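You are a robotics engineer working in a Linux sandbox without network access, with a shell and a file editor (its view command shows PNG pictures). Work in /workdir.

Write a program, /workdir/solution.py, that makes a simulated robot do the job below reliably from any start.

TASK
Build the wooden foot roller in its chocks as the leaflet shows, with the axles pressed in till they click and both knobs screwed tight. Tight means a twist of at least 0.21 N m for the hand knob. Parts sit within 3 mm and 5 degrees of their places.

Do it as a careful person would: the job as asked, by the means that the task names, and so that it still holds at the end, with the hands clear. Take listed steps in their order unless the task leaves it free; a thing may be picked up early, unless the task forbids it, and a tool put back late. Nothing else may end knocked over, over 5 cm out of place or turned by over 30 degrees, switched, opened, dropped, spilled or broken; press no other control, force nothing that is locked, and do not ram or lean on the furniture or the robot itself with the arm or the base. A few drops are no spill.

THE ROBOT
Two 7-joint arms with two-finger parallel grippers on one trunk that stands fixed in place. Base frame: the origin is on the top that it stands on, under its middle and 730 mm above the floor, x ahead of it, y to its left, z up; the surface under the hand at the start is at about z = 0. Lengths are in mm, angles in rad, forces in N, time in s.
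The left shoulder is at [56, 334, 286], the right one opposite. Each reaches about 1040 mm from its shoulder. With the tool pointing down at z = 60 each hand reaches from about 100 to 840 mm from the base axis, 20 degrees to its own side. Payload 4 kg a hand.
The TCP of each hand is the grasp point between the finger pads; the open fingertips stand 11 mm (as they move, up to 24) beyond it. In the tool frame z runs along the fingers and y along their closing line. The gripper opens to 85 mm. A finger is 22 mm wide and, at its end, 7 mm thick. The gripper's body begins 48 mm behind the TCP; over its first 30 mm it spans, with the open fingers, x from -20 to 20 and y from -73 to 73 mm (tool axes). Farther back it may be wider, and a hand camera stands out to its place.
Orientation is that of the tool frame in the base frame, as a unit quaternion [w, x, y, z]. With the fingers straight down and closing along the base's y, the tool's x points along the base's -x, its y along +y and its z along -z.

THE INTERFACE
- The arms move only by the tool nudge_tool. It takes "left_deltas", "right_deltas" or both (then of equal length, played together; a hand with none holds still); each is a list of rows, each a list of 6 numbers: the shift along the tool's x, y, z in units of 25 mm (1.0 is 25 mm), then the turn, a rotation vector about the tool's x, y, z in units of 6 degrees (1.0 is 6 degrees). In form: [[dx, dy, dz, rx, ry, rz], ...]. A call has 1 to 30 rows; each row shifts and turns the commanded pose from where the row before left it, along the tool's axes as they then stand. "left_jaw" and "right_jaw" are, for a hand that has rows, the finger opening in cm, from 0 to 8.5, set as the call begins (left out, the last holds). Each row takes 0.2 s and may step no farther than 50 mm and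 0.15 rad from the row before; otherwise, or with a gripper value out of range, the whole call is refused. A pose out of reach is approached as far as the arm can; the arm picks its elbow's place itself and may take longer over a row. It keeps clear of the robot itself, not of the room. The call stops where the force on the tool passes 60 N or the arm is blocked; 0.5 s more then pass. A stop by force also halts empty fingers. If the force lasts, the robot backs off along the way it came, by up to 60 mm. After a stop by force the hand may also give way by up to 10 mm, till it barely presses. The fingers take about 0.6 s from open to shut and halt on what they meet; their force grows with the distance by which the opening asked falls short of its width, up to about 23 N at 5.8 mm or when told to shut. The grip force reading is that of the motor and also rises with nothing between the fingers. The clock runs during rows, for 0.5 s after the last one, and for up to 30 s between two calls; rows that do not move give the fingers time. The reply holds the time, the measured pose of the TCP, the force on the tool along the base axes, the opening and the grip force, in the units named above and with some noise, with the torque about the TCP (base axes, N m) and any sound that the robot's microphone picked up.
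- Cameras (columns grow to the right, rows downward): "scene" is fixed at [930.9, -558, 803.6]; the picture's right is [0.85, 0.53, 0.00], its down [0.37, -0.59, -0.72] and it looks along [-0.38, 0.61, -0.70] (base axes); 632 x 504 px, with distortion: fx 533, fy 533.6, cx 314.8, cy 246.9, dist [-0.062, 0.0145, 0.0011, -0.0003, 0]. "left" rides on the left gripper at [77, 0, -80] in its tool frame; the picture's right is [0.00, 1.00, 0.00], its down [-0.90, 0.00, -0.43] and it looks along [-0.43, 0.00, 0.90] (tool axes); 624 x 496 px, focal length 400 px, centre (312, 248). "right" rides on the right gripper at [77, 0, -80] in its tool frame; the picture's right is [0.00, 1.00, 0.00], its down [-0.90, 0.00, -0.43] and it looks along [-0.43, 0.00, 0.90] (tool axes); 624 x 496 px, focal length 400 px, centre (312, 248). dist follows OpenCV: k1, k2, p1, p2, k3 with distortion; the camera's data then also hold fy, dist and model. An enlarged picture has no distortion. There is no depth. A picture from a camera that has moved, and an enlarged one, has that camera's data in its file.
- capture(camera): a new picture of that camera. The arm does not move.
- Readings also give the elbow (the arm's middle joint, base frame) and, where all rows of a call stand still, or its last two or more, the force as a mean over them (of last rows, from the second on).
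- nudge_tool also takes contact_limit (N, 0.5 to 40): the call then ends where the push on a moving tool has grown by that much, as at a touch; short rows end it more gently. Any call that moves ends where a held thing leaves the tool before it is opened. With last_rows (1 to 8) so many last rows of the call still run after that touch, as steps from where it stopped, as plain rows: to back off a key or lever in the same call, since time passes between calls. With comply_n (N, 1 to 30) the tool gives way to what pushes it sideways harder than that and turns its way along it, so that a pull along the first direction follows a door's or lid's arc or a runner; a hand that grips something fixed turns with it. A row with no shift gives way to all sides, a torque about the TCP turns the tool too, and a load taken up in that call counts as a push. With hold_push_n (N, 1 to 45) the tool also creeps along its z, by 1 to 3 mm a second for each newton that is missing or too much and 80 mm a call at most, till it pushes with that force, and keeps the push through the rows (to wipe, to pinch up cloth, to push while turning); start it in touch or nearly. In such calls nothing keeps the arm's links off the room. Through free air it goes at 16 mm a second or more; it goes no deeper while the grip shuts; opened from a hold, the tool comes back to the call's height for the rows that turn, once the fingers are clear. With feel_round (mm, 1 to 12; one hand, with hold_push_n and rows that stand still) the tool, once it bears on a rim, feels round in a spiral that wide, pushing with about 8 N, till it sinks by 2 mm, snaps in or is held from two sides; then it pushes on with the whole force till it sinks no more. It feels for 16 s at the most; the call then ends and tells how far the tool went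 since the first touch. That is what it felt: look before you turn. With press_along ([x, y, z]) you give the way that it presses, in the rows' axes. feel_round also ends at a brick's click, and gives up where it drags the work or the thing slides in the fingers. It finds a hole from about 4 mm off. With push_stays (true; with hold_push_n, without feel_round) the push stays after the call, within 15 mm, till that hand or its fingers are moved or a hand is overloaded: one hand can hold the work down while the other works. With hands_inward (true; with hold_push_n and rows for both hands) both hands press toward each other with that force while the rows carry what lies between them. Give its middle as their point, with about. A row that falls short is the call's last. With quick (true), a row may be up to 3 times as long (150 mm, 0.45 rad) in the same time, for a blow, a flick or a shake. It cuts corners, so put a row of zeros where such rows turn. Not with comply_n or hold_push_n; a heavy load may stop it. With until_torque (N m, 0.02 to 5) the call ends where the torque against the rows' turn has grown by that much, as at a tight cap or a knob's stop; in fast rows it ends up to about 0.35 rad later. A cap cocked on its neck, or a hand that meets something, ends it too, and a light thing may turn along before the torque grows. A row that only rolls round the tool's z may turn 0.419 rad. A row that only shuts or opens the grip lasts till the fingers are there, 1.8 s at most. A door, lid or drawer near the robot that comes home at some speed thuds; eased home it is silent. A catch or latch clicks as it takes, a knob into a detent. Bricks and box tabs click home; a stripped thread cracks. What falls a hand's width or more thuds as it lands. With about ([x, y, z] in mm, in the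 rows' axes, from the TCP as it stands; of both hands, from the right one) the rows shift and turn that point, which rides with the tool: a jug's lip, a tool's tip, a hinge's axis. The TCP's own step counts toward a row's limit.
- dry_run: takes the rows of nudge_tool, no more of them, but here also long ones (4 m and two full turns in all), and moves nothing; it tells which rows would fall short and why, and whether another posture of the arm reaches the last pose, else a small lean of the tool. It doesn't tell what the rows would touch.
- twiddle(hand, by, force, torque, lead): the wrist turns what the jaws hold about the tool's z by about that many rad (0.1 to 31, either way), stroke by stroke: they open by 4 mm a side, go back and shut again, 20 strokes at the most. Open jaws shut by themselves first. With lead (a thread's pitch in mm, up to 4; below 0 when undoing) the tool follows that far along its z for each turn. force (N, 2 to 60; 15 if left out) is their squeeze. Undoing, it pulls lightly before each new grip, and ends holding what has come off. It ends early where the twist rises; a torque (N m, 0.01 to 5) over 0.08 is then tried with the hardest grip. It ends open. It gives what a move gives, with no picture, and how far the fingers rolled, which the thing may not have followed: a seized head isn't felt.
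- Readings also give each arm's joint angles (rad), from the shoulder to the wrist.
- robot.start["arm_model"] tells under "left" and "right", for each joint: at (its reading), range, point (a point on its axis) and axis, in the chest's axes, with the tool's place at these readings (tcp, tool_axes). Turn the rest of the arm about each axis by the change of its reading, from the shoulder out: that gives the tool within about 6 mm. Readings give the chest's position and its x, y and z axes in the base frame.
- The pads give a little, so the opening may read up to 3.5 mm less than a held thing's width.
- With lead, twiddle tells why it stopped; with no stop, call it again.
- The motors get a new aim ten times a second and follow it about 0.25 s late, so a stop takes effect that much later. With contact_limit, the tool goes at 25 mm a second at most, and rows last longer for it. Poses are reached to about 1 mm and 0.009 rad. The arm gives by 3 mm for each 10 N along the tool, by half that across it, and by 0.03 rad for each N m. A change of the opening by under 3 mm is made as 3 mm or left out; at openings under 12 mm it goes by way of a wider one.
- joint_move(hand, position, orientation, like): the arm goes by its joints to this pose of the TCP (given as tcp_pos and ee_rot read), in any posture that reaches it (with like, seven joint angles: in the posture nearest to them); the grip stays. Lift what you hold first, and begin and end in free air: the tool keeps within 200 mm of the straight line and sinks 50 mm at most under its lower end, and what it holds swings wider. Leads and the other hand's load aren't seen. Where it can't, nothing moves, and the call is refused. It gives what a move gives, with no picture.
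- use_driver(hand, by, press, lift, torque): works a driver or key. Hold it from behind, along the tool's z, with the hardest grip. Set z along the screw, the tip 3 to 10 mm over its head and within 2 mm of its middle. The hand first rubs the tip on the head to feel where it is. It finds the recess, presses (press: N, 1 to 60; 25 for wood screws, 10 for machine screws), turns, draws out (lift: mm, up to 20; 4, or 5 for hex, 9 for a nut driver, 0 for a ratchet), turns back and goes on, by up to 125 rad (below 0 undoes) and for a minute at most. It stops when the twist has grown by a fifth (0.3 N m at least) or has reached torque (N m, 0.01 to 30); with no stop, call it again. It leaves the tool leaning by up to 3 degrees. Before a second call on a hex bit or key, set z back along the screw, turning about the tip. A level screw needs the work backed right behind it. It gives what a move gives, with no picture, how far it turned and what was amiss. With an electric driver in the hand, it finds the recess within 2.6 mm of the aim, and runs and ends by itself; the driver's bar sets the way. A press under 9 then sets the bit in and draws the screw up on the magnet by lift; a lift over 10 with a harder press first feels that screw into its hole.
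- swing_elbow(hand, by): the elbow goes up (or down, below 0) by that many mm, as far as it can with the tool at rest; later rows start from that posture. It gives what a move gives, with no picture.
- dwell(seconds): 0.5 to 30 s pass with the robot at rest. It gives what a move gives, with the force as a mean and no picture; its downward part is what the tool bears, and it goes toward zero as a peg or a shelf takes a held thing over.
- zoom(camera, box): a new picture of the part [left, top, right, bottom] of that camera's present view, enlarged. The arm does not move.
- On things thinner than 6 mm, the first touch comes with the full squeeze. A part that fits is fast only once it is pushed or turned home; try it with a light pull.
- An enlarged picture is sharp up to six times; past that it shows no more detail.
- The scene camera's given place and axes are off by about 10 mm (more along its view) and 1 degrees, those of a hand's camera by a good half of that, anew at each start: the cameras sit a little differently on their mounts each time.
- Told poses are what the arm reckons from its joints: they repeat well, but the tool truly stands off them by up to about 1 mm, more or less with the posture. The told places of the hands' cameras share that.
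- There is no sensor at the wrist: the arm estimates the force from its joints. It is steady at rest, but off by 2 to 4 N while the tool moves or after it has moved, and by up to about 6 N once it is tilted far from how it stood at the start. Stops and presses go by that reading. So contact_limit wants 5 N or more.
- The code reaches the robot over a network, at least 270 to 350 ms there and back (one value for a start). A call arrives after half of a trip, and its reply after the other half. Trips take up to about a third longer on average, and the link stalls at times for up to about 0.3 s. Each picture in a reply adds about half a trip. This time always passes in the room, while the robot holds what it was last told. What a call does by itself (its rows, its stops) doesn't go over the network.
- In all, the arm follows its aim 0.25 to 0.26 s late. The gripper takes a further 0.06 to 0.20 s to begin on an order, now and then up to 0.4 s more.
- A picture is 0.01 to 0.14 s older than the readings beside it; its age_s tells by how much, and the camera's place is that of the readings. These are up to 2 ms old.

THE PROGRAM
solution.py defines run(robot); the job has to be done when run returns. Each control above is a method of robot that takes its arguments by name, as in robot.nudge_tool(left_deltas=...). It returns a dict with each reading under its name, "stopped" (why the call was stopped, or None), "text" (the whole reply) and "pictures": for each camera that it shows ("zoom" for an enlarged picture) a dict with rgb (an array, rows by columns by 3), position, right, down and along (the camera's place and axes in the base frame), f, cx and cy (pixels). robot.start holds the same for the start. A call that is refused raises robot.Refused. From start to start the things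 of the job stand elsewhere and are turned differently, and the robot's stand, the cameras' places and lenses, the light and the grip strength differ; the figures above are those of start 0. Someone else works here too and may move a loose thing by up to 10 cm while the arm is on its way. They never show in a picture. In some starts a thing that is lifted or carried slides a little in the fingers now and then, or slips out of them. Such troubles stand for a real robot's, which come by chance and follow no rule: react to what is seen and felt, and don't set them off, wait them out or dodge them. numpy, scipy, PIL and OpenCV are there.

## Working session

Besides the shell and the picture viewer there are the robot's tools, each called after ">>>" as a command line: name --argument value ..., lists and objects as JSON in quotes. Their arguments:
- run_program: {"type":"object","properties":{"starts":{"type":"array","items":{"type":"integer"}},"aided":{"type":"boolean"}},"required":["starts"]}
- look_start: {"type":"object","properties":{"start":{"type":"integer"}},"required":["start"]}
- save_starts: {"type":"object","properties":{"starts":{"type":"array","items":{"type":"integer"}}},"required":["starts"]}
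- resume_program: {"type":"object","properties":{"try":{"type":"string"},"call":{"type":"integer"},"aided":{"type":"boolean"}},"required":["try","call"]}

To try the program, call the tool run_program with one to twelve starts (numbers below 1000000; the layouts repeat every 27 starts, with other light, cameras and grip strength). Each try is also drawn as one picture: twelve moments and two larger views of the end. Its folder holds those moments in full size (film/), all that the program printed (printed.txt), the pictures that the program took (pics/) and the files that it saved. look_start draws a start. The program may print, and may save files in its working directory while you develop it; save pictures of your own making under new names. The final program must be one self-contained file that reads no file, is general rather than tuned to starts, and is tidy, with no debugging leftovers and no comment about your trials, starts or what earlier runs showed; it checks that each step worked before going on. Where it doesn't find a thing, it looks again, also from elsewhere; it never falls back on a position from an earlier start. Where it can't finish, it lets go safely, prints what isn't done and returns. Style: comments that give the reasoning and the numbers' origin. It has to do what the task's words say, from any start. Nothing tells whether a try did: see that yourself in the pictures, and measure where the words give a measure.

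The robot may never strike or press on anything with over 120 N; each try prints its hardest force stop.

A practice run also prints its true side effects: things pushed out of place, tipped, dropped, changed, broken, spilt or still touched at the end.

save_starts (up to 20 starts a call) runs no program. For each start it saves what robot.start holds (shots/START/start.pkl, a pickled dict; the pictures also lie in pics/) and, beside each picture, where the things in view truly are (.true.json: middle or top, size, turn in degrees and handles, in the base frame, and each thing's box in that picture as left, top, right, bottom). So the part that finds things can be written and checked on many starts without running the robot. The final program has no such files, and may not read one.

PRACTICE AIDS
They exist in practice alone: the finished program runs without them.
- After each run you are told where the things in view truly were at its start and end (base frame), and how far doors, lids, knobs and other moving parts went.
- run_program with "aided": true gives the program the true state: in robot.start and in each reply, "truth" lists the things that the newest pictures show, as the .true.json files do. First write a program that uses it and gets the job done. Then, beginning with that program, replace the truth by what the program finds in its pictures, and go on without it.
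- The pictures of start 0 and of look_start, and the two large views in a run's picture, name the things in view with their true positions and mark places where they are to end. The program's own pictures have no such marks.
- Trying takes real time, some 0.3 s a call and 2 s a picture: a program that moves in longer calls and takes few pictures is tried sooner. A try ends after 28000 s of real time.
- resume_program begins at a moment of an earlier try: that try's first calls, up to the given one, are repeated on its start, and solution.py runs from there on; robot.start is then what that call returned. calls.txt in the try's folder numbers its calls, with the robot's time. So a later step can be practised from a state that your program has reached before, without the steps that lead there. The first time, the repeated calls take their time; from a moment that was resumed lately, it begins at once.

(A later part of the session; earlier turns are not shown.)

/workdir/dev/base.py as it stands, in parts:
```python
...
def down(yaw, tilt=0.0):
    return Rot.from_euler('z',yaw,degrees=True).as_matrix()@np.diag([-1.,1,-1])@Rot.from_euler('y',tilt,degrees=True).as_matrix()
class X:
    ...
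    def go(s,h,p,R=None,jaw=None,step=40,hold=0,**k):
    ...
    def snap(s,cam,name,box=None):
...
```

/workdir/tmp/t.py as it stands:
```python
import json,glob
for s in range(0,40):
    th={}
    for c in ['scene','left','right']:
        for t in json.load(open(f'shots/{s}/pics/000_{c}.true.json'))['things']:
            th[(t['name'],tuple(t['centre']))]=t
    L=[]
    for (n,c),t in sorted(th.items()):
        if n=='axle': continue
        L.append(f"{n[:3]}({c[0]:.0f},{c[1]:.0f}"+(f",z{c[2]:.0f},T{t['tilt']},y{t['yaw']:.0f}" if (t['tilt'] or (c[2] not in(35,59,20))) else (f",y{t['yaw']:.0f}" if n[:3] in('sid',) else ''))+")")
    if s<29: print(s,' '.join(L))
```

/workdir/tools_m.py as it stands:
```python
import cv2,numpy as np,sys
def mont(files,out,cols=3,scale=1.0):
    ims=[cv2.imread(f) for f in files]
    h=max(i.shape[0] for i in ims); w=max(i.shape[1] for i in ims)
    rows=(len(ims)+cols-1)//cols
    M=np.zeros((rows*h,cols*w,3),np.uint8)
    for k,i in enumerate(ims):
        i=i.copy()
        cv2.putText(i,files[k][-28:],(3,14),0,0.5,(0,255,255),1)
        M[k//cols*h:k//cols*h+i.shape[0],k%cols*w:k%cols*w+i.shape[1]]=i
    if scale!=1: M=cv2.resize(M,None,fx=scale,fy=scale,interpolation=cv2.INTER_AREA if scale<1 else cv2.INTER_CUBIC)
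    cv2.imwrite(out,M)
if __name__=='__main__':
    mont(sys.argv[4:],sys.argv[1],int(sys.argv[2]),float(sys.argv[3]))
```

>>> run_program --starts '[4]'

```text
start 4: the program ran to its end; ended at 40 s after 25 calls; force stops 0; side effects: none; picture: runs/004_start4/film.png
truly, at the start (base frame, mm): ribbed roller middle [480.0, -227.0, 35.0], turned 79.0 degrees; studded roller middle [474.0, 265.0, 35.0], turned 98.0 degrees; waisted roller middle [553.0, 333.0, 35.0], turned -30.0 degrees; studded roller middle [659.0, 28.0, 35.0], turned 170.0 degrees; ribbed roller middle [535.0, 458.0, 35.0], turned 2.0 degrees; studded roller middle [679.0, 129.0, 35.0], turned 171.0 degrees; ribbed roller middle [687.0, -108.0, 35.0], turned -21.0 degrees; waisted roller middle [570.0, -131.0, 35.0], turned 134.0 degrees; ribbed roller middle [464.0, 449.0, 35.0], turned 91.0 degrees; studded roller middle [636.0, 449.0, 35.0], turned 142.0 degrees; spacer middle [633.0, -45.0, 59.0], turned 90.0 degrees; spacer middle [633.0, 195.0, 59.0], turned 90.0 degrees; side rail with holes middle [423.0, 75.0, 20.0], turned 90.0 degrees; axle middle [438.0, -315.0, 76.0], turned 90.0 degrees; axle middle [438.0, -270.0, 76.0], turned 90.0 degrees; axle middle [438.0, -225.0, 76.0], turned 90.0 degrees
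truly, at the end (base frame, mm): ribbed roller middle [480.0, -227.0, 35.0], turned 79.0 degrees; studded roller middle [474.0, 265.0, 35.0], turned 98.0 degrees; waisted roller middle [553.0, 333.0, 35.0], turned -30.0 degrees; studded roller middle [659.0, 28.0, 35.0], turned 170.0 degrees; ribbed roller middle [535.0, 458.0, 35.0], turned 2.0 degrees; studded roller middle [679.0, 129.0, 35.0], turned 171.0 degrees; ribbed roller middle [687.0, -108.0, 35.0], turned -21.0 degrees; waisted roller middle [570.0, -131.0, 35.0], turned 134.0 degrees; ribbed roller middle [464.0, 449.0, 35.0], turned 91.0 degrees; studded roller middle [636.0, 449.0, 35.0], turned 142.0 degrees; spacer middle [633.0, -45.0, 59.0], turned 90.0 degrees; spacer middle [633.0, 195.0, 59.0], turned 90.0 degrees; side rail with holes middle [423.0, 75.0, 20.0], turned 90.0 degrees; axle middle [438.0, -315.0, 76.0], turned 90.0 degrees; axle middle [438.0, -270.0, 76.0], turned 90.0 degrees; axle middle [438.0, -225.0, 76.0], turned 90.0 degrees
, 0.13, -0.09] gap 85.3 g0.1 stop=None ["left joints allow a turn about the tool's z of: [0.698, -6.283]"] pics=[]
6.4 right go [530 -60 250] -> [530.6, -59.9, 249.3] F[0.5, 1.2, 0.7] M[-0.2, 0.14, 0.06] gap 85.3 g0.0 stop=None ["right joints allow a turn about the tool's z of: [5.76, -1.222]"] pics=[]
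9.1 right go [530  75 250] -> [528.7, 75.3, 250.7] F[-0.7, 0.2, 0.3] M[-0.19, -0.01, 0.08] gap 85.3 g0.1 stop=None ["right joints allow a turn about the tool's z of: [5.411, -1.047]"] pics=[]
14.0 right go [530  75 230] -> [529.0, 74.1, 235.1] F[-0.6, 0.9, 0.4] M[-0.16, 0.03, 0.09] gap 85.3 g0.1 stop=None ['right hand out of reach, approached as far as the arm can: row 10 (row 10: joint 6, 7 at its end (1 is at the shoulder); short by 2.0 mm and 0.14 rad)', "right joints allow a turn about the tool's z of: [6.109, 0.0]"] pics=[]
[0.391, 1.326, -2.004, 0.836, 1.679, 2.049, 3.061]
15.6 right go [530 -50 230] -> [526.9, 63.3, 233.8] F[0.7, 0.6, -0.9] M[-0.07, 0.16, 0.01] gap 85.3 g0.1 stop=None ['right hand out of reach, approached as far as the arm can: row 1 (row 1: joint 6, 7 at its end (1 is at the shoulder); short by 20.0 mm and 0.07 rad)', "right joints allow a turn about the tool's z of: [6.109, 0.0]"] pics=[]
19.3 right go [530 -50 230] -> [530.2, -50.1, 230.9] F[-0.3, 1.3, -0.6] M[-0.15, 0.08, -0.01] gap 85.3 g0.1 stop=None ["right joints allow a turn about the tool's z of: [6.283, -1.222]"] pics=[]
23.5 right go [530 -50 230] -> [530.4, -49.9, 229.3] F[-1.4, 1.3, 0.4] M[-0.06, -0.26, 0.05] gap 85.3 g0.0 stop=None ["right joints allow a turn about the tool's z of: [4.712, -2.793]"] pics=[]
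[0.012, 0.949, -1.283, 1.203, 0.888, 1.564, 0.452]
27.8 right go [ 440 -230  220] -> [439.6, -230.0, 220.7] F[-0.5, 1.3, 0.0] M[-0.13, 0.06, 0.06] gap 85.3 g0.1 stop=None ["right joints allow a turn about the tool's z of: [5.76, -1.396]"] pics=[]
30.5 right go [ 440 -230  220] -> [439.4, -229.5, 220.0] F[1.8, 0.9, 0.1] M[-0.08, 0.29, 0.13] gap 0.0 g16.6 stop=None ["right joints allow a turn about the tool's z of: [5.934, -1.396]"] pics=[]
34.8 left go [520 370 160] -> [519.1, 370.1, 160.0] F[-0.3, 1.1, -0.6] M[-0.19, -0.05, -0.05] gap 85.3 g0.0 stop=None ["left joints allow a turn about the tool's z of: [0.873, -6.283]"] pics=[]
39.1 left go [520 370 160] -> [520.9, 370.8, 160.1] F[0.7, 1.2, 0.3] M[-0.19, 0.25, -0.09] gap 85.3 g0.0 stop=None ["left joints allow a turn about the tool's z of: [2.443, -4.712]"] pics=[]
[2.316, -0.869, 1.876, 1.695, 0.869, 1.265, 0.932]
```

```bash
cd /workdir/runs/004_start4; head -30 printed.txt; python3 ../../tools_m.py ../../tmp/a.png 3 1 a1.png a2.png a2z.png a3.png a6.png a7.png a8.png b1.png b2.png
```

```text
2.2 right go [ 500 -100  300] -> [499.7, -99.5, 300.6] F[0.2, 0.5, -0.8] M[0.02, 0.07, 0.15] gap 85.3 g0.0 stop=None ["right joints allow a turn about the tool's z of: [5.76, -1.222]"] pics=[]
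time: 2.2
left_tcp_pos: [391.8, 241.9, 327.5]
left_ee_rot: [0.001, -0.001, 1.0, 0.0]
left_ft_force: [0.0, 0.1, 0.0]
left_moment: [-0.02, -0.05, 0.01]
left_finger_gap: 85.3
left_grasp_force: 0.0
left_joint angles: [2.288, -0.658, 1.302, 1.731, 0.634, 1.604, 2.112]
left_elbow: [234.0, 514.0, 622.1]
right_tcp_pos: [499.7, -99.5, 300.6]
right_ee_rot: [0.0, 0.0, 1.0, 0.0]
right_ft_force: [0.2, 0.5, -0.8]
right_moment: [0.02, 0.07, 0.15]
right_finger_gap: 85.3
right_grasp_force: 0.0
right_joint angles: [-0.131, 0.848, -1.442, 1.251, 0.845, 1.688, 2.025]
right_elbow: [367.1, -381.0, 569.1]
right joints allow a turn about the tool's z of: [5.76, -1.222]
chest position: [-0.0, 0.1, 285.8]
chest axes: [[1.0, 0.0001, 0.0], [-0.0001, 1.0, 0.0], [0.0, 0.0, 1.0]]
dict_keys(['stopped', 'text', 'time', 'left_tcp_pos', 'left_ee_rot', 'left_ft_force', 'left_moment', 'left_finger_gap', 'left_grasp_force', 'left_joint angles', 'left_elbow', 'right_tcp_pos', 'right_ee_rot', 'right_ft_force', 'right_moment', 'right_finger_gap', 'right_grasp_force', 'right_joint angles', 'right_elbow', "right joints allow a turn about the tool's z of", 'chest position', 'chest axes', 'pictures'])
4.8 left go [450 400 330] -> [450.4, 399.7, 329.8] F[1.3, 0.8, 0.5] M[-0.12, 0.13, -0.09] gap 85.3 g0.1 stop=None ["left joints allow a turn about the tool's z of: [0.698, -6.283]"] pics=[]
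6.4 right go [530 -60 250] -> [530.6, -59.9, 249.3] F[0.5, 1.2, 0.7] M[-0.2, 0.14, 0.06] gap 85.3 g0.0 stop=None ["right joints allow a turn about the tool's z of: [5.76, -1.222]"] pics=[]
9.1 right go [530  75 250] -> [528.7, 75.3, 250.7] F[-0.7, 0.2, 0.3] M[-0.19, -0.01, 0.08] gap 85.3 g0.1 stop=None ["right joints allow a turn about the tool's z of: [5.411, -1.047]"] pics=[]
14.0 right go [530  75 230] -> [529.0, 74.1, 235.1] F[-0.6, 0.9, 0.4] M[-0.16, 0.03, 0.09] gap 85.3 g0.1 stop=None ['right hand out of reach, approached as far as the arm can: row 10 (row 10: joint 6, 7 at its end (1 is at the shoulder); short by 2.0 mm and 0.14 rad)', "right joints allow a turn about the tool's z of: [6.109, 0.0]"] pics=[]
[0.391, 1.326, -2.004, 0.836, 1.679, 2.049, 3.061]
15.6 right go [530 -50 230] -> [526.9, 63.3, 233.8] F[0.7, 0.6, -0.9] M[-0.07, 0.16, 0.01] gap 85.3 g0.1 stop=None ['right hand out of reach, approached as far as the arm can: row 1 (row 1: joint 6, 7 at its end (1 is at the shoulder); short by 20.0 mm and 0.07 rad)', "right joints allow a turn about the tool's z of: [6.109, 0.0]"] pics=[]
19.3 right go [530 -50 230] -> [530.2, -50.1, 230.9] F[-0.3, 1.3, -0.6] M[-0.15, 0.08, -0.01] gap 85.3 g0.1 stop=None ["right joints allow a turn about the tool's z of: [6.283, -1.222]"] pics=[]
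23.5 right go [530 -50 230] -> [530.4, -49.9, 229.3] F[-1.4, 1.3, 0.4] M[-0.06, -0.26, 0.05] gap 85.3 g0.0 stop=None ["right joints allow a turn about the tool's z of: [4.712, -2.793]"] pics=[]
```

View /workdir/tmp/a.png

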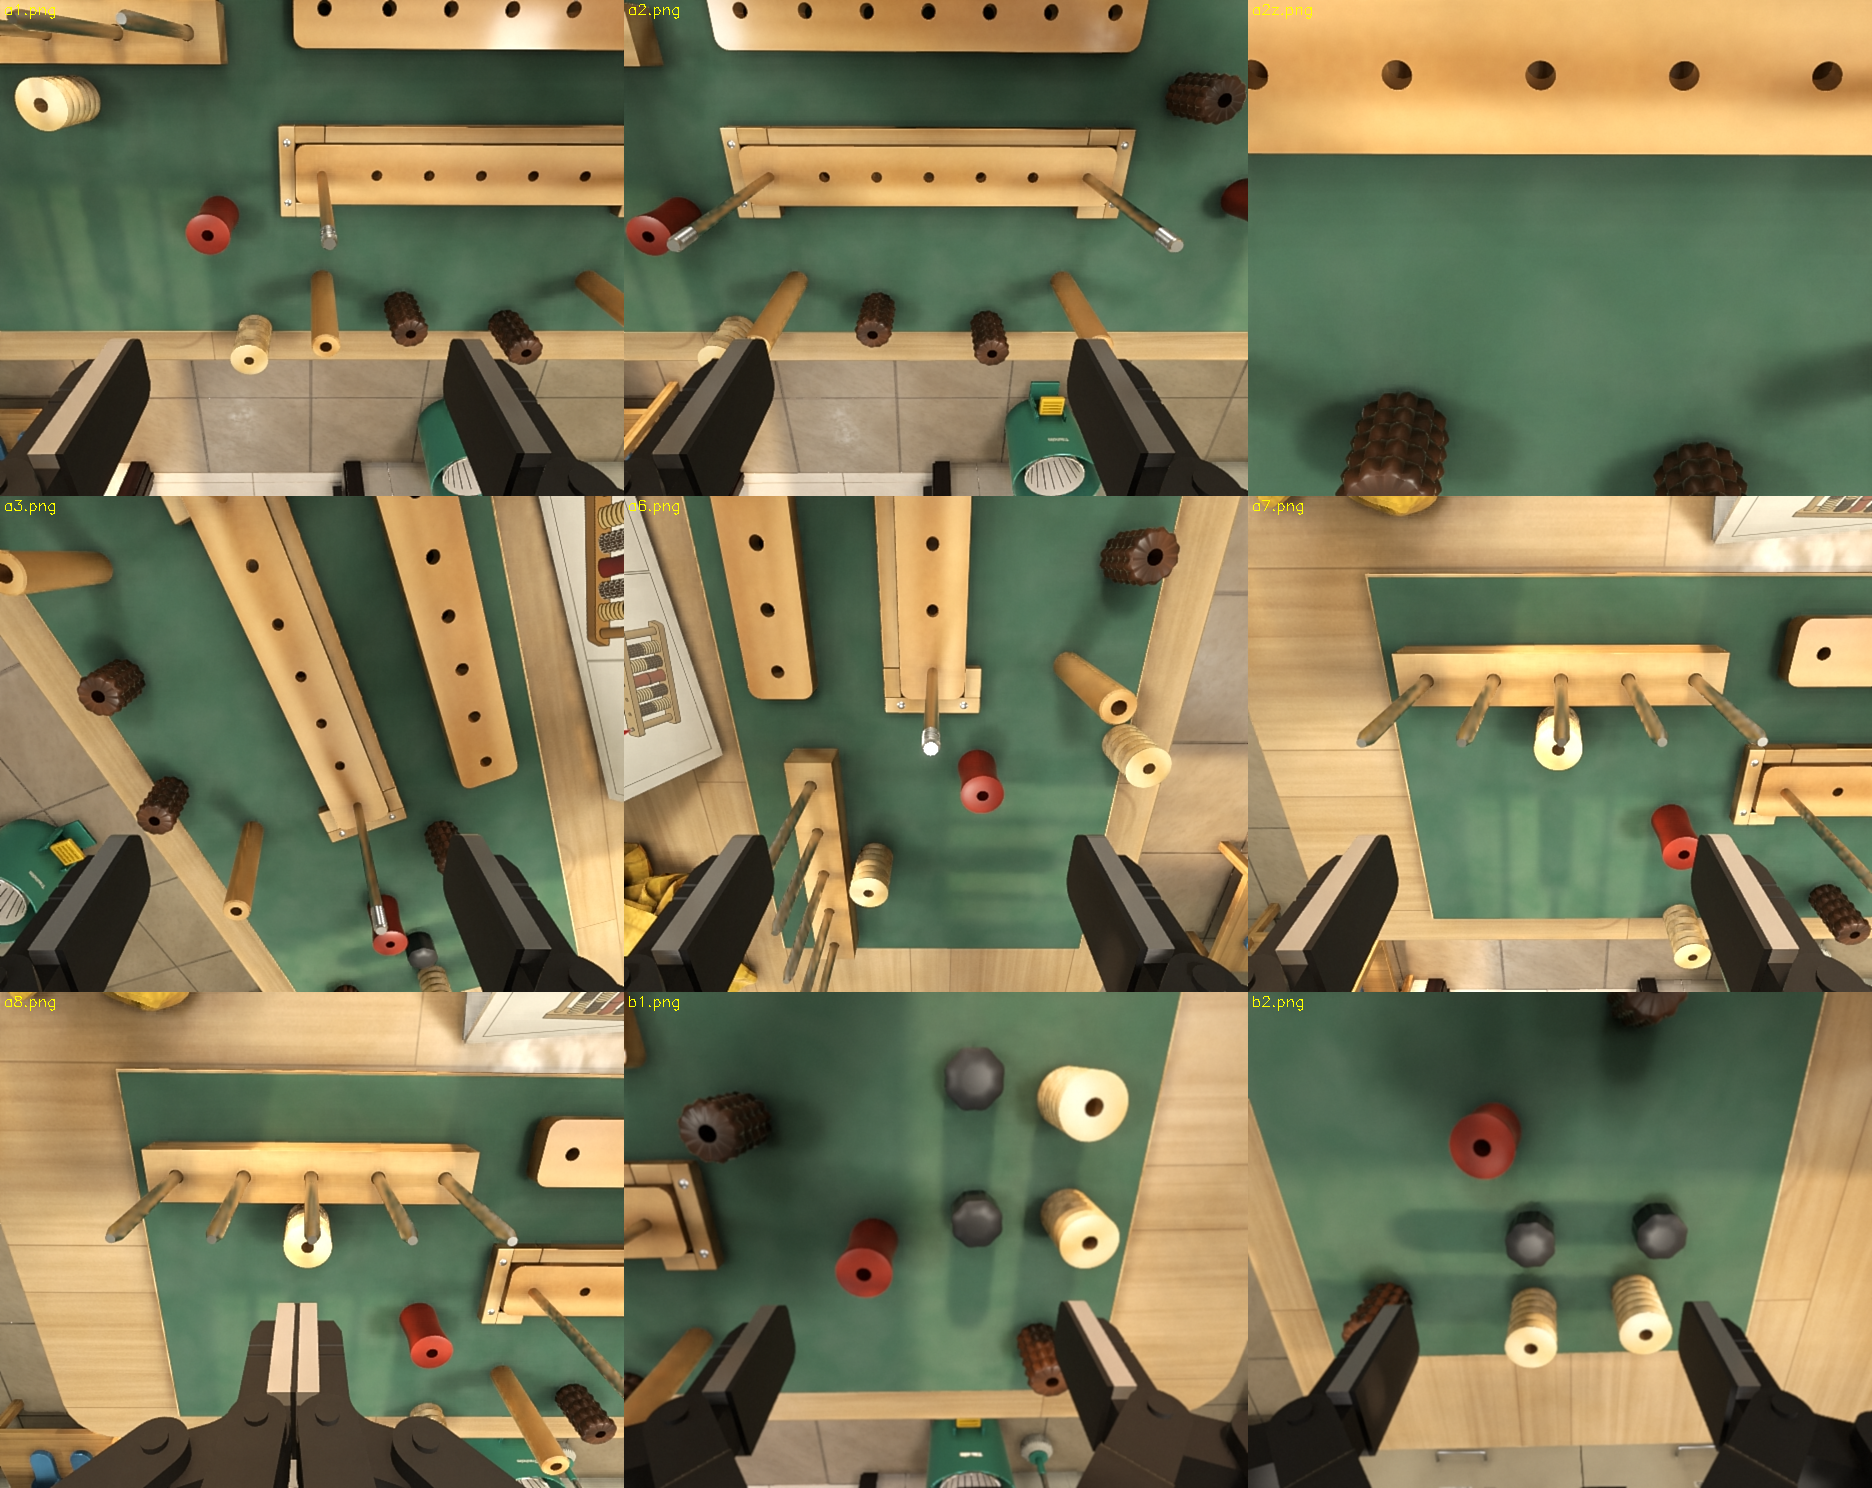

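```bash
cd /workdir
python3 -c "import torch" ; python3 -c "import sklearn"; python3 -c "import mujoco"; python3 -c "import matplotlib"; pip list 2>/dev/null | head -40
cat > dev/geo.py <<'E'
import numpy as np, cv2, pickle, json
from scipy.spatial.transform import Rotation as Rot
from scipy.optimize import least_squares
from scipy import ndimage as ndi
class V:
    def __init__(s,d,rgb,corr=None):
        s.rgb=rgb; s.d=d
        s.R0=np.array([d['right'],d['down'],d['along']],float).T
        u,_,vt=np.linalg.svd(s.R0); s.R0=u@vt
        s.p0=np.array(d['position'],float); s.f=d['f']; s.c=np.array([d['cx'],d['cy']])
        s.set(np.zeros(6) if corr is None else corr)
    def set(s,c):
        s.R=s.R0@Rot.from_rotvec(c[3:6]).as_matrix(); s.p=s.p0+s.R0@c[:3]
    def px(s,P):
        q=(np.asarray(P,float)-s.p)@s.R
        return q[...,:2]/q[...,2:]*s.f+s.c
    def ray(s,uv):
        q=(np.asarray(uv,float)-s.c)/s.f
        return np.concatenate([q,np.ones(q.shape[:-1]+(1,))],-1)@s.R.T
    def at(s,uv,z):
        r=s.ray(uv); return s.p+r*((z-s.p[2])/r[...,2:])
    def samp(s,P,img):
        uv=s.px(P).astype(np.float32)
        return cv2.remap(img,uv[...,0],uv[...,1],cv2.INTER_LINEAR)
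def load(n,corr=None):
    return V(pickle.load(open(n+'.pkl','rb')),cv2.imread(n+'.png')[...,::-1].copy(),corr)
def circle(v,c,r,pol=1,w=2.5):
    g=v.rgb.astype(np.float32)[...,0]
    c=np.array(c,float)
    a=np.linspace(0,2*np.pi,48,endpoint=False); D=np.c_[np.cos(a),np.sin(a),0*a]
    for it in range(3):
        rr=np.arange(max(r-w,0.5),r+w,0.05)
        S=v.samp(c+D[:,None]*rr[None,:,None],g)
        G=ndi.gaussian_filter1d(S,6,axis=1,order=1,mode='nearest')*pol
        k=G.argmax(1); P=c[:2]+D[:,:2]*rr[k,None]
        o=least_squares(lambda x:np.linalg.norm(P-x[:2],axis=1)-x[2],[c[0],c[1],r],loss='soft_l1',f_scale=0.2)
        c[:2]=o.x[:2]
    return c,o.x[2]
def tri(vs,uvs):
    A=0;b=0
    for v,uv in zip(vs,uvs):
        r=v.ray(uv); r/=np.linalg.norm(r); M=np.eye(3)-np.outer(r,r); A=A+M; b=b+M@v.p
    return np.linalg.solve(A,b)
E
cat > tmp/g1.py <<'E'
import sys; sys.path.insert(0,'dev')
from geo import *
D='runs/004_start4/'
names=['a1','a2','a3','a4','a5','a6','a7']
vs={n:load(D+n) for n in names}
obs=[]
base=[(523,75+k*38) for k in range(-2,3)]; top=[(423,75+y) for y in(-120,-76,-38,0,38,76,120)]
pts=np.array([(x,y,28.) for x,y in base+top])
for n,v in vs.items():
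    g=v.rgb[...,0].astype(np.float32)
    bg=cv2.medianBlur(v.rgb[...,0].copy(),41).astype(np.float32)
    m=((g<0.7*bg)&(bg>150)).astype(np.uint8)
    k,lab,st,cen=cv2.connectedComponentsWithStats(m)
    for i in range(1,k):
        if 30<st[i,4]<300 and 0.7<st[i,2]/st[i,3]<1.4 and st[i,1]>0:
            P=v.at(cen[i],28); d=np.linalg.norm(pts-P,axis=1); j=d.argmin()
            if d[j]<15:
                c,r=circle(v,P,4.5); obs.append((n,j,v.px(c))); print(n,j,c.round(1),round(r,2))
def res(x):
    P=x[6:].reshape(-1,3); out=[]
    for v in vs.values(): v.set(x[:6])
    for n,j,uv in obs: out+=list(vs[n].px(P[j])-uv)
    out+=list((P[5:,2]-28)*3)+list((P-pts).ravel()*0.001)
    return np.array(out)
o=least_squares(res,np.r_[np.zeros(6),pts.ravel()],loss='soft_l1',f_scale=0.5,x_scale='jac')
print(o.x[:6].round(4)); print(o.x[6:].reshape(-1,3).round(2)); r=res(o.x)[:2*len(obs)].reshape(-1,2)
for n in names: print(n,np.round([rr for (m,_,_),rr in zip(obs,r) if m==n],1).tolist())
np.save('tmp/corr4r.npy',o.x[:6])
E
python3 tmp/g1.py
```

```text
a1 8 [425.   69.7  28. ] 4.62
a1 9 [425.2 109.5  28. ] 4.65
a1 1 [535.   29.2  28. ] 4.0
a1 2 [535.1  69.1  28. ] 4.01
a1 3 [535.3 109.   28. ] 4.0
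a1 4 [535.4 148.9  28. ] 3.99
a2 5 [423.3 -53.7  28. ] 4.65
a2 6 [423.5 -11.3  28. ] 4.61
a2 7 [423.8  29.   28. ] 4.59
a2 8 [424.   69.4  28. ] 4.57
a2 9 [424.3 109.6  28. ] 4.55
a2 10 [424.6 149.7  28. ] 4.6
a2 11 [424.9 191.6  28. ] 4.58
a2 1 [534.6  28.3  28. ] 4.13
a2 2 [534.8  68.6  28. ] 4.08
a2 3 [535.  108.9  28. ] 4.01
a2 4 [535.1 149.   28. ] 3.99
a3 7 [428.2  35.5  28. ] 4.52
a3 8 [428.4  75.6  28. ] 4.53
a3 9 [428.7 115.8  28. ] 4.62
a3 10 [429.  155.9  28. ] 4.58
a3 11 [429.3 198.1  28. ] 4.58
a4 6 [428.   -4.4  28. ] 4.55
a4 7 [428.3  35.7  28. ] 4.55
a4 8 [428.6  76.   28. ] 4.56
a4 9 [428.8 116.1  28. ] 4.57
a4 10 [429.1 156.3  28. ] 4.54
a4 11 [429.4 198.5  28. ] 4.57
a5 1 [535.3  29.3  28. ] 4.01
a5 2 [535.4  69.4  28. ] 4.0
a5 3 [535.5 109.3  28. ] 4.01
a5 4 [535.7 149.2  28. ] 4.0
a6 7 [415.8  33.8  28. ] 4.59
a6 1 [526.8  33.1  28. ] 4.05
a6 6 [415.5  -6.6  28. ] 4.6
a6 0 [526.5  -7.2  28. ] 4.03
a6 5 [415. -49.  28.] 4.56
a7 5 [425.7 -52.7  28. ] 4.48
[ 3.5474e+00 -2.1302e+00  8.0590e-01  1.9000e-03  9.9000e-03 -3.0000e-03]
[[532.44  -4.81  28.38]
 [532.21  35.15  27.97]
 [531.96  75.06  28.34]
 [531.98 115.07  28.22]
 [531.92 155.08  28.18]
 [422.27 -46.97  28.  ]
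 [422.26  -4.95  28.  ]
 [422.21  35.06  28.  ]
 [422.07  75.11  28.  ]
 [422.04 115.13  28.  ]
 [422.1  155.15  28.  ]
 [422.06 197.18  28.01]]
a1 [[0.1, 0.1], [0.1, 0.2], [-0.2, 0.4], [-0.0, 0.3], [-0.0, 0.3], [-0.0, 0.3]]
a2 [[0.0, 0.1], [0.2, 0.2], [0.1, 0.2], [0.1, 0.0], [0.1, 0.0], [0.1, 0.1], [0.2, 0.1], [0.2, 0.0], [-0.0, -0.1], [-0.0, -0.2], [-0.0, -0.1]]
a3 [[-0.2, -0.0], [-0.0, 0.0], [0.1, -0.1], [0.0, 0.0], [-0.1, -0.1]]
a4 [[-0.1, -0.2], [-0.1, -0.1], [0.1, -0.2], [0.1, -0.2], [0.0, -0.2], [0.0, -0.2]]
a5 [[-0.0, -0.0], [0.0, -0.1], [0.0, -0.1], [0.0, -0.1]]
a6 [[-0.4, -0.0], [-0.3, -0.0], [-0.3, -0.0], [-0.0, -0.0], [-0.1, 0.1]]
a7 [[-0.0, -0.0]]Traceback (most recent call last):
  File "<string>", line 1, in <module>
    import torch
ModuleNotFoundError: No module named 'torch'
Traceback (most recent call last):
  File "<string>", line 1, in <module>
    import sklearn
ModuleNotFoundError: No module named 'sklearn'
Traceback (most recent call last):
  File "<string>", line 1, in <module>
    import matplotlib
ModuleNotFoundError: No module named 'matplotlib'
```

```bash
cd /workdir; cat > tmp/g2.py <<'E'
import sys; sys.path.insert(0,'dev')
from geo import *
D='runs/004_start4/'; c=np.load('tmp/corr4r.npy')
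vs={n:load(D+n,c) for n in ['a1','a2','a3','a4','a5','a6','a7','a8']}
def T(**k): 
    P=tri([vs[n] for n in k],[np.array(u,float) for u in k.values()]); return P.round(1),[ (vs[n].px(P)-u).round(1).tolist() for n,u in k.items()]
print('rod top',T(a1=(329,243),a2=(675-624,245),a6=(931-624,748-496)))
print('screw',T(a1=(286,143),a2=(731-624,145),a6=(901-624,705-496),a7=(1755-1248,762-496)))
print('screw',T(a1=(287,203),a2=(744-624,204),a6=(963-624,705-496),a7=(1745-1248,812-496)))
print('chock corner',T(a1=(278,126),a2=(720-624,128),a6=(885-624,712-496),a7=(1746-1248,744-496)))
print('chock corner',T(a1=(280,216),a2=(740-624,217),a6=(979-624,712-496),a7=(1732-1248,824-496)))
print('stand corner',T(a1=(218,0),a7=(1729-1248,653-496),a6=(785-624,764-496)))
print('stand corner',T(a7=(1719-1248,706-496),a6=(835-624,764-496)))
for uv in[(1393-1248,653-496),(1401-1248,706-496),(1719-1248,706-496),(1729-1248,653-496)]: print(vs['a7'].at(uv,36).round(1))
for uv in[(1361,743),(1463,743),(1562,743),(1662,743),(1762,742)]: print(vs['a7'].at(np.array(uv)-(1248,496),136).round(1))
for uv in[(1366,575),(1434,918)]: print('mat',vs['a7'].at(np.array(uv)-(1248,496),12).round(1))
print('table edge',vs['a7'].at((300,938-496),0).round(1), vs['a2'].at((300,360),0).round(1))
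for n,P,r in[('a1',(570,-131,58),5),('a1',(480,-227,58),5),('a6',(570,-131,58),5),('a6',(659,28,58),5),('a6',(633,-45,106),5),('a1',(633,-45,106),5),('a6',(687,-108,58),5)]:
    print(n,P,circle(vs[n],P,r))
print(circle(vs['a6'],(633,-45,106),10,-1),circle(vs['a6'],(570,-131,58),15,-1),circle(vs['a7'],(480,-227,58),15,-1))
E
python3 tmp/g2.py
cat > dev/e2.py <<'E'
def run(robot):
    x=X(robot)
    sc=robot.start['pictures']['scene']
    def px(P):
        q=np.array(P)-sc['position']; d=q@sc['along']
        return np.array([q@sc['right']/d*sc['f']+sc['cx'],q@sc['down']/d*sc['f']+sc['cy']])
    def zs(P,name,w=60):
        u,v=px(P); x.snap('scene',name,[u-w,v-w*.8,u+w,v+w*.8])
    # right gripper seen by the left camera from the side
    x.go('right',[560,-120,300],down(0))
    Rl=np.array([[0,0,1],[1,0,0],[0,1,0.]]).T  # placeholder
    Rl=np.c_[[0,0,1.],[-1,0,0],[0,-1,0]]
    Rl=down(-0)@np.eye(3)
    Rl=down(-90,0)
    x.go('left',[480,330,380],down(0))
    for yaw in(0,-90):
      for jaw in(85,45,30,8):
        x.go('right',[560,-120,300],down(yaw+35),jaw=jaw,hold=5)
        zs([560,-120,350],f'g{yaw}_{jaw}',90)
        x.snap('right',f'h{yaw}_{jaw}')
      x.snap('scene',f's{yaw}')
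    x.go('left',[470,350,110],down(0),hold=2); x.snap('left','k1'); x.snap('left','k1z',[300,150,480,300])
    zs([500,360,20],'kz',35)
    zs([438,-270,80],'az',60)
E
cat dev/base.py dev/e2.py > solution.py
```

```text
rod top (array([532.7, -46.7, 151.6]), [[-0.5, 0.6], [0.2, -0.0], [-0.7, -0.4]])
screw (array([509. , -73.3,  22.8]), [[0.2, 0.0], [-0.1, -0.8], [-0.2, -0.2], [-0.5, 0.8]])
screw (array([555.5, -72.8,  23.8]), [[1.2, -0.4], [-0.5, -0.4], [-0.2, -0.2], [-1.0, 0.9]])
chock corner (array([496.7, -80.5,  18.2]), [[-1.3, -1.0], [0.7, -1.7], [0.6, -0.6], [0.0, 2.1]])
chock corner (array([568.2, -79.5,  21.2]), [[0.4, 0.4], [-0.3, 0.2], [-0.1, 0.1], [-0.1, -0.5]])
stand corner (array([ 419.9, -114.6,   37.7]), [[-2.8, 1.0], [0.6, 0.2], [-1.0, -1.9]])
stand corner (array([ 457.5, -115.7,   37.2]), [[-1.1, 1.3], [-1.2, -0.8]])
[ 419.7 -334.7   36. ]
[ 456.5 -335.8   36. ]
[ 457.  -114.7   36. ]
[ 420.2 -114.4   36. ]
[ 437.7 -314.8  136. ]
[ 437.8 -269.   136. ]
[ 437.9 -224.6  136. ]
[ 438.  -179.6  136. ]
[ 437.7 -134.8  136. ]
mat [ 373.7 -353.2   12. ]
mat [ 689.9 -351.7   12. ]
table edge [ 734.2 -238.6    0. ] [735.7  69.7   0. ]
a1 (570, -131, 58) (array([ 569.10611514, -130.71866292,   58.        ]), np.float64(4.280336286527086))
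a1 (480, -227, 58) (array([ 479.2828184, -226.7590384,   58.       ]), np.float64(4.339926560442884))
a6 (570, -131, 58) (array([ 569.67514277, -130.88670529,   58.        ]), np.float64(4.27063636394635))
a6 (659, 28, 58) (array([658.32123585,  28.41447764,  58.        ]), np.float64(4.349808297083079))
a6 (633, -45, 106) (array([632.62693829, -44.45578621, 106.        ]), np.float64(4.249911269758248))
a1 (633, -45, 106) (array([632.13475434, -44.55591646, 106.        ]), np.float64(4.147918552387074))
a6 (687, -108, 58) (array([ 686.70971369, -107.54608099,   58.        ]), np.float64(4.2624596339405505))
(array([632.11405877, -43.99292065, 106.        ]), np.float64(9.969518801531263)) (array([ 569.74402132, -130.51925137,   58.        ]), np.float64(16.337898237306472)) (array([ 479.11023096, -226.94177042,   58.        ]), np.float64(16.224933159732117))
```

>>> run_program --starts '[4]'

```text
start 4: the program ran to its end; ended at 39 s after 33 calls; force stops 0; side effects: none; picture: runs/005_start4/film.png
truly, at the start (base frame, mm): ribbed roller middle [480.0, -227.0, 35.0], turned 79.0 degrees; studded roller middle [474.0, 265.0, 35.0], turned 98.0 degrees; waisted roller middle [553.0, 333.0, 35.0], turned -30.0 degrees; studded roller middle [659.0, 28.0, 35.0], turned 170.0 degrees; ribbed roller middle [535.0, 458.0, 35.0], turned 2.0 degrees; studded roller middle [679.0, 129.0, 35.0], turned 171.0 degrees; ribbed roller middle [687.0, -108.0, 35.0], turned -21.0 degrees; waisted roller middle [570.0, -131.0, 35.0], turned 134.0 degrees; ribbed roller middle [464.0, 449.0, 35.0], turned 91.0 degrees; studded roller middle [636.0, 449.0, 35.0], turned 142.0 degrees; spacer middle [633.0, -45.0, 59.0], turned 90.0 degrees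; spacer middle [633.0, 195.0, 59.0], turned 90.0 degrees; side rail with holes middle [423.0, 75.0, 20.0], turned 90.0 degrees; axle middle [438.0, -315.0, 76.0], turned 90.0 degrees; axle middle [438.0, -270.0, 76.0], turned 90.0 degrees; axle middle [438.0, -225.0, 76.0], turned 90.0 degrees
truly, at the end (base frame, mm): ribbed roller middle [480.0, -227.0, 35.0], turned 79.0 degrees; studded roller middle [474.0, 265.0, 35.0], turned 98.0 degrees; waisted roller middle [553.0, 333.0, 35.0], turned -30.0 degrees; studded roller middle [659.0, 28.0, 35.0], turned 170.0 degrees; ribbed roller middle [535.0, 458.0, 35.0], turned 2.0 degrees; studded roller middle [679.0, 129.0, 35.0], turned 171.0 degrees; ribbed roller middle [687.0, -108.0, 35.0], turned -21.0 degrees; waisted roller middle [570.0, -131.0, 35.0], turned 134.0 degrees; ribbed roller middle [464.0, 449.0, 35.0], turned 91.0 degrees; studded roller middle [636.0, 449.0, 35.0], turned 142.0 degrees; spacer middle [633.0, -45.0, 59.0], turned 90.0 degrees; spacer middle [633.0, 195.0, 59.0], turned 90.0 degrees; side rail with holes middle [423.0, 75.0, 20.0], turned 90.0 degrees; axle middle [438.0, -315.0, 76.0], turned 90.0 degrees; axle middle [438.0, -270.0, 76.0], turned 90.0 degrees; axle middle [438.0, -225.0, 76.0], turned 90.0 degrees
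1.9 right go [ 560 -120  300] -> [560.0, -119.6, 300.4] F[-0.6, 0.4, -0.6] M[0.0, -0.09, 0.02] gap 85.3 g0.1 stop=None ["right joints allow a turn about the tool's z of: [5.76, -1.047]"] pics=[]
3.5 left go [480 330 380] -> [480.1, 330.6, 379.1] F[2.2, 1.0, -1.2] M[-0.13, 0.19, -0.07] gap 85.3 g0.0 stop=None ["left joints allow a turn about the tool's z of: [0.698, -6.109]"] pics=[]
6.2 right go [ 560 -120  300] -> [560.5, -120.0, 299.9] F[0.4, 0.5, 0.1] M[-0.02, 0.14, 0.0] gap 85.3 g0.0 stop=None ["right joints allow a turn about the tool's z of: [6.283, -0.349]"] pics=[]
9.6 right go [ 560 -120  300] -> [559.5, -120.3, 299.9] F[-0.6, 0.6, -0.1] M[-0.02, -0.09, 0.04] gap 45.2 g0.2 stop=None ["right joints allow a turn about the tool's z of: [6.283, -0.349]"] pics=[]
12.8 right go [ 560 -120  300] -> [560.1, -119.8, 300.0] F[-0.8, 2.0, -0.4] M[-0.42, -0.14, -0.07] gap 30.0 g0.1 stop=None ["right joints allow a turn about the tool's z of: [6.283, -0.349]"] pics=[]
16.3 right go [ 560 -120  300] -> [560.1, -119.8, 300.0] F[-0.6, 1.8, -1.1] M[-0.3, -0.13, -0.08] gap 8.4 g0.1 stop=None ["right joints allow a turn about the tool's z of: [6.283, -0.349]"] pics=[]
22.5 right go [ 560 -120  300] -> [560.0, -119.9, 300.1] F[0.7, 1.3, -1.0] M[-0.07, 0.2, -0.01] gap 85.3 g0.0 stop=None ["right joints allow a turn about the tool's z of: [4.887, -1.92]"] pics=[]
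25.7 right go [ 560 -120  300] -> [559.9, -120.0, 300.1] F[-1.9, 0.0, -1.1] M[-0.03, -0.19, 0.08] gap 45.2 g0.0 stop=None ["right joints allow a turn about the tool's z of: [4.887, -1.92]"] pics=[]
28.9 right go [ 560 -120  300] -> [559.9, -119.8, 300.1] F[-0.5, 0.4, 0.6] M[-0.1, 0.07, 0.08] gap 30.4 g0.1 stop=None ["right joints allow a turn about the tool's z of: [4.887, -1.92]"] pics=[]
32.2 right go [ 560 -120  300] -> [560.5, -120.4, 299.6] F[-0.5, 0.5, 0.4] M[-0.19, 0.06, -0.01] gap 8.8 g0.1 stop=None ["right joints allow a turn about the tool's z of: [4.887, -1.92]"] pics=[]
36.7 left go [470 350 110] -> [469.7, 350.0, 110.3] F[0.5, -1.1, 1.9] M[0.19, 0.09, 0.1] gap 85.3 g0.2 stop=None ["left joints allow a turn about the tool's z of: [1.047, -6.283]"] pics=[]
```

```bash
cd /workdir/runs/005_start4; python3 ../../tools_m.py ../../tmp/a.png 3 1 g0_85.png g0_45.png g0_8.png g-90_45.png h0_30.png h0_8.png k1.png kz.png az.png
```

```text
(no output)
```

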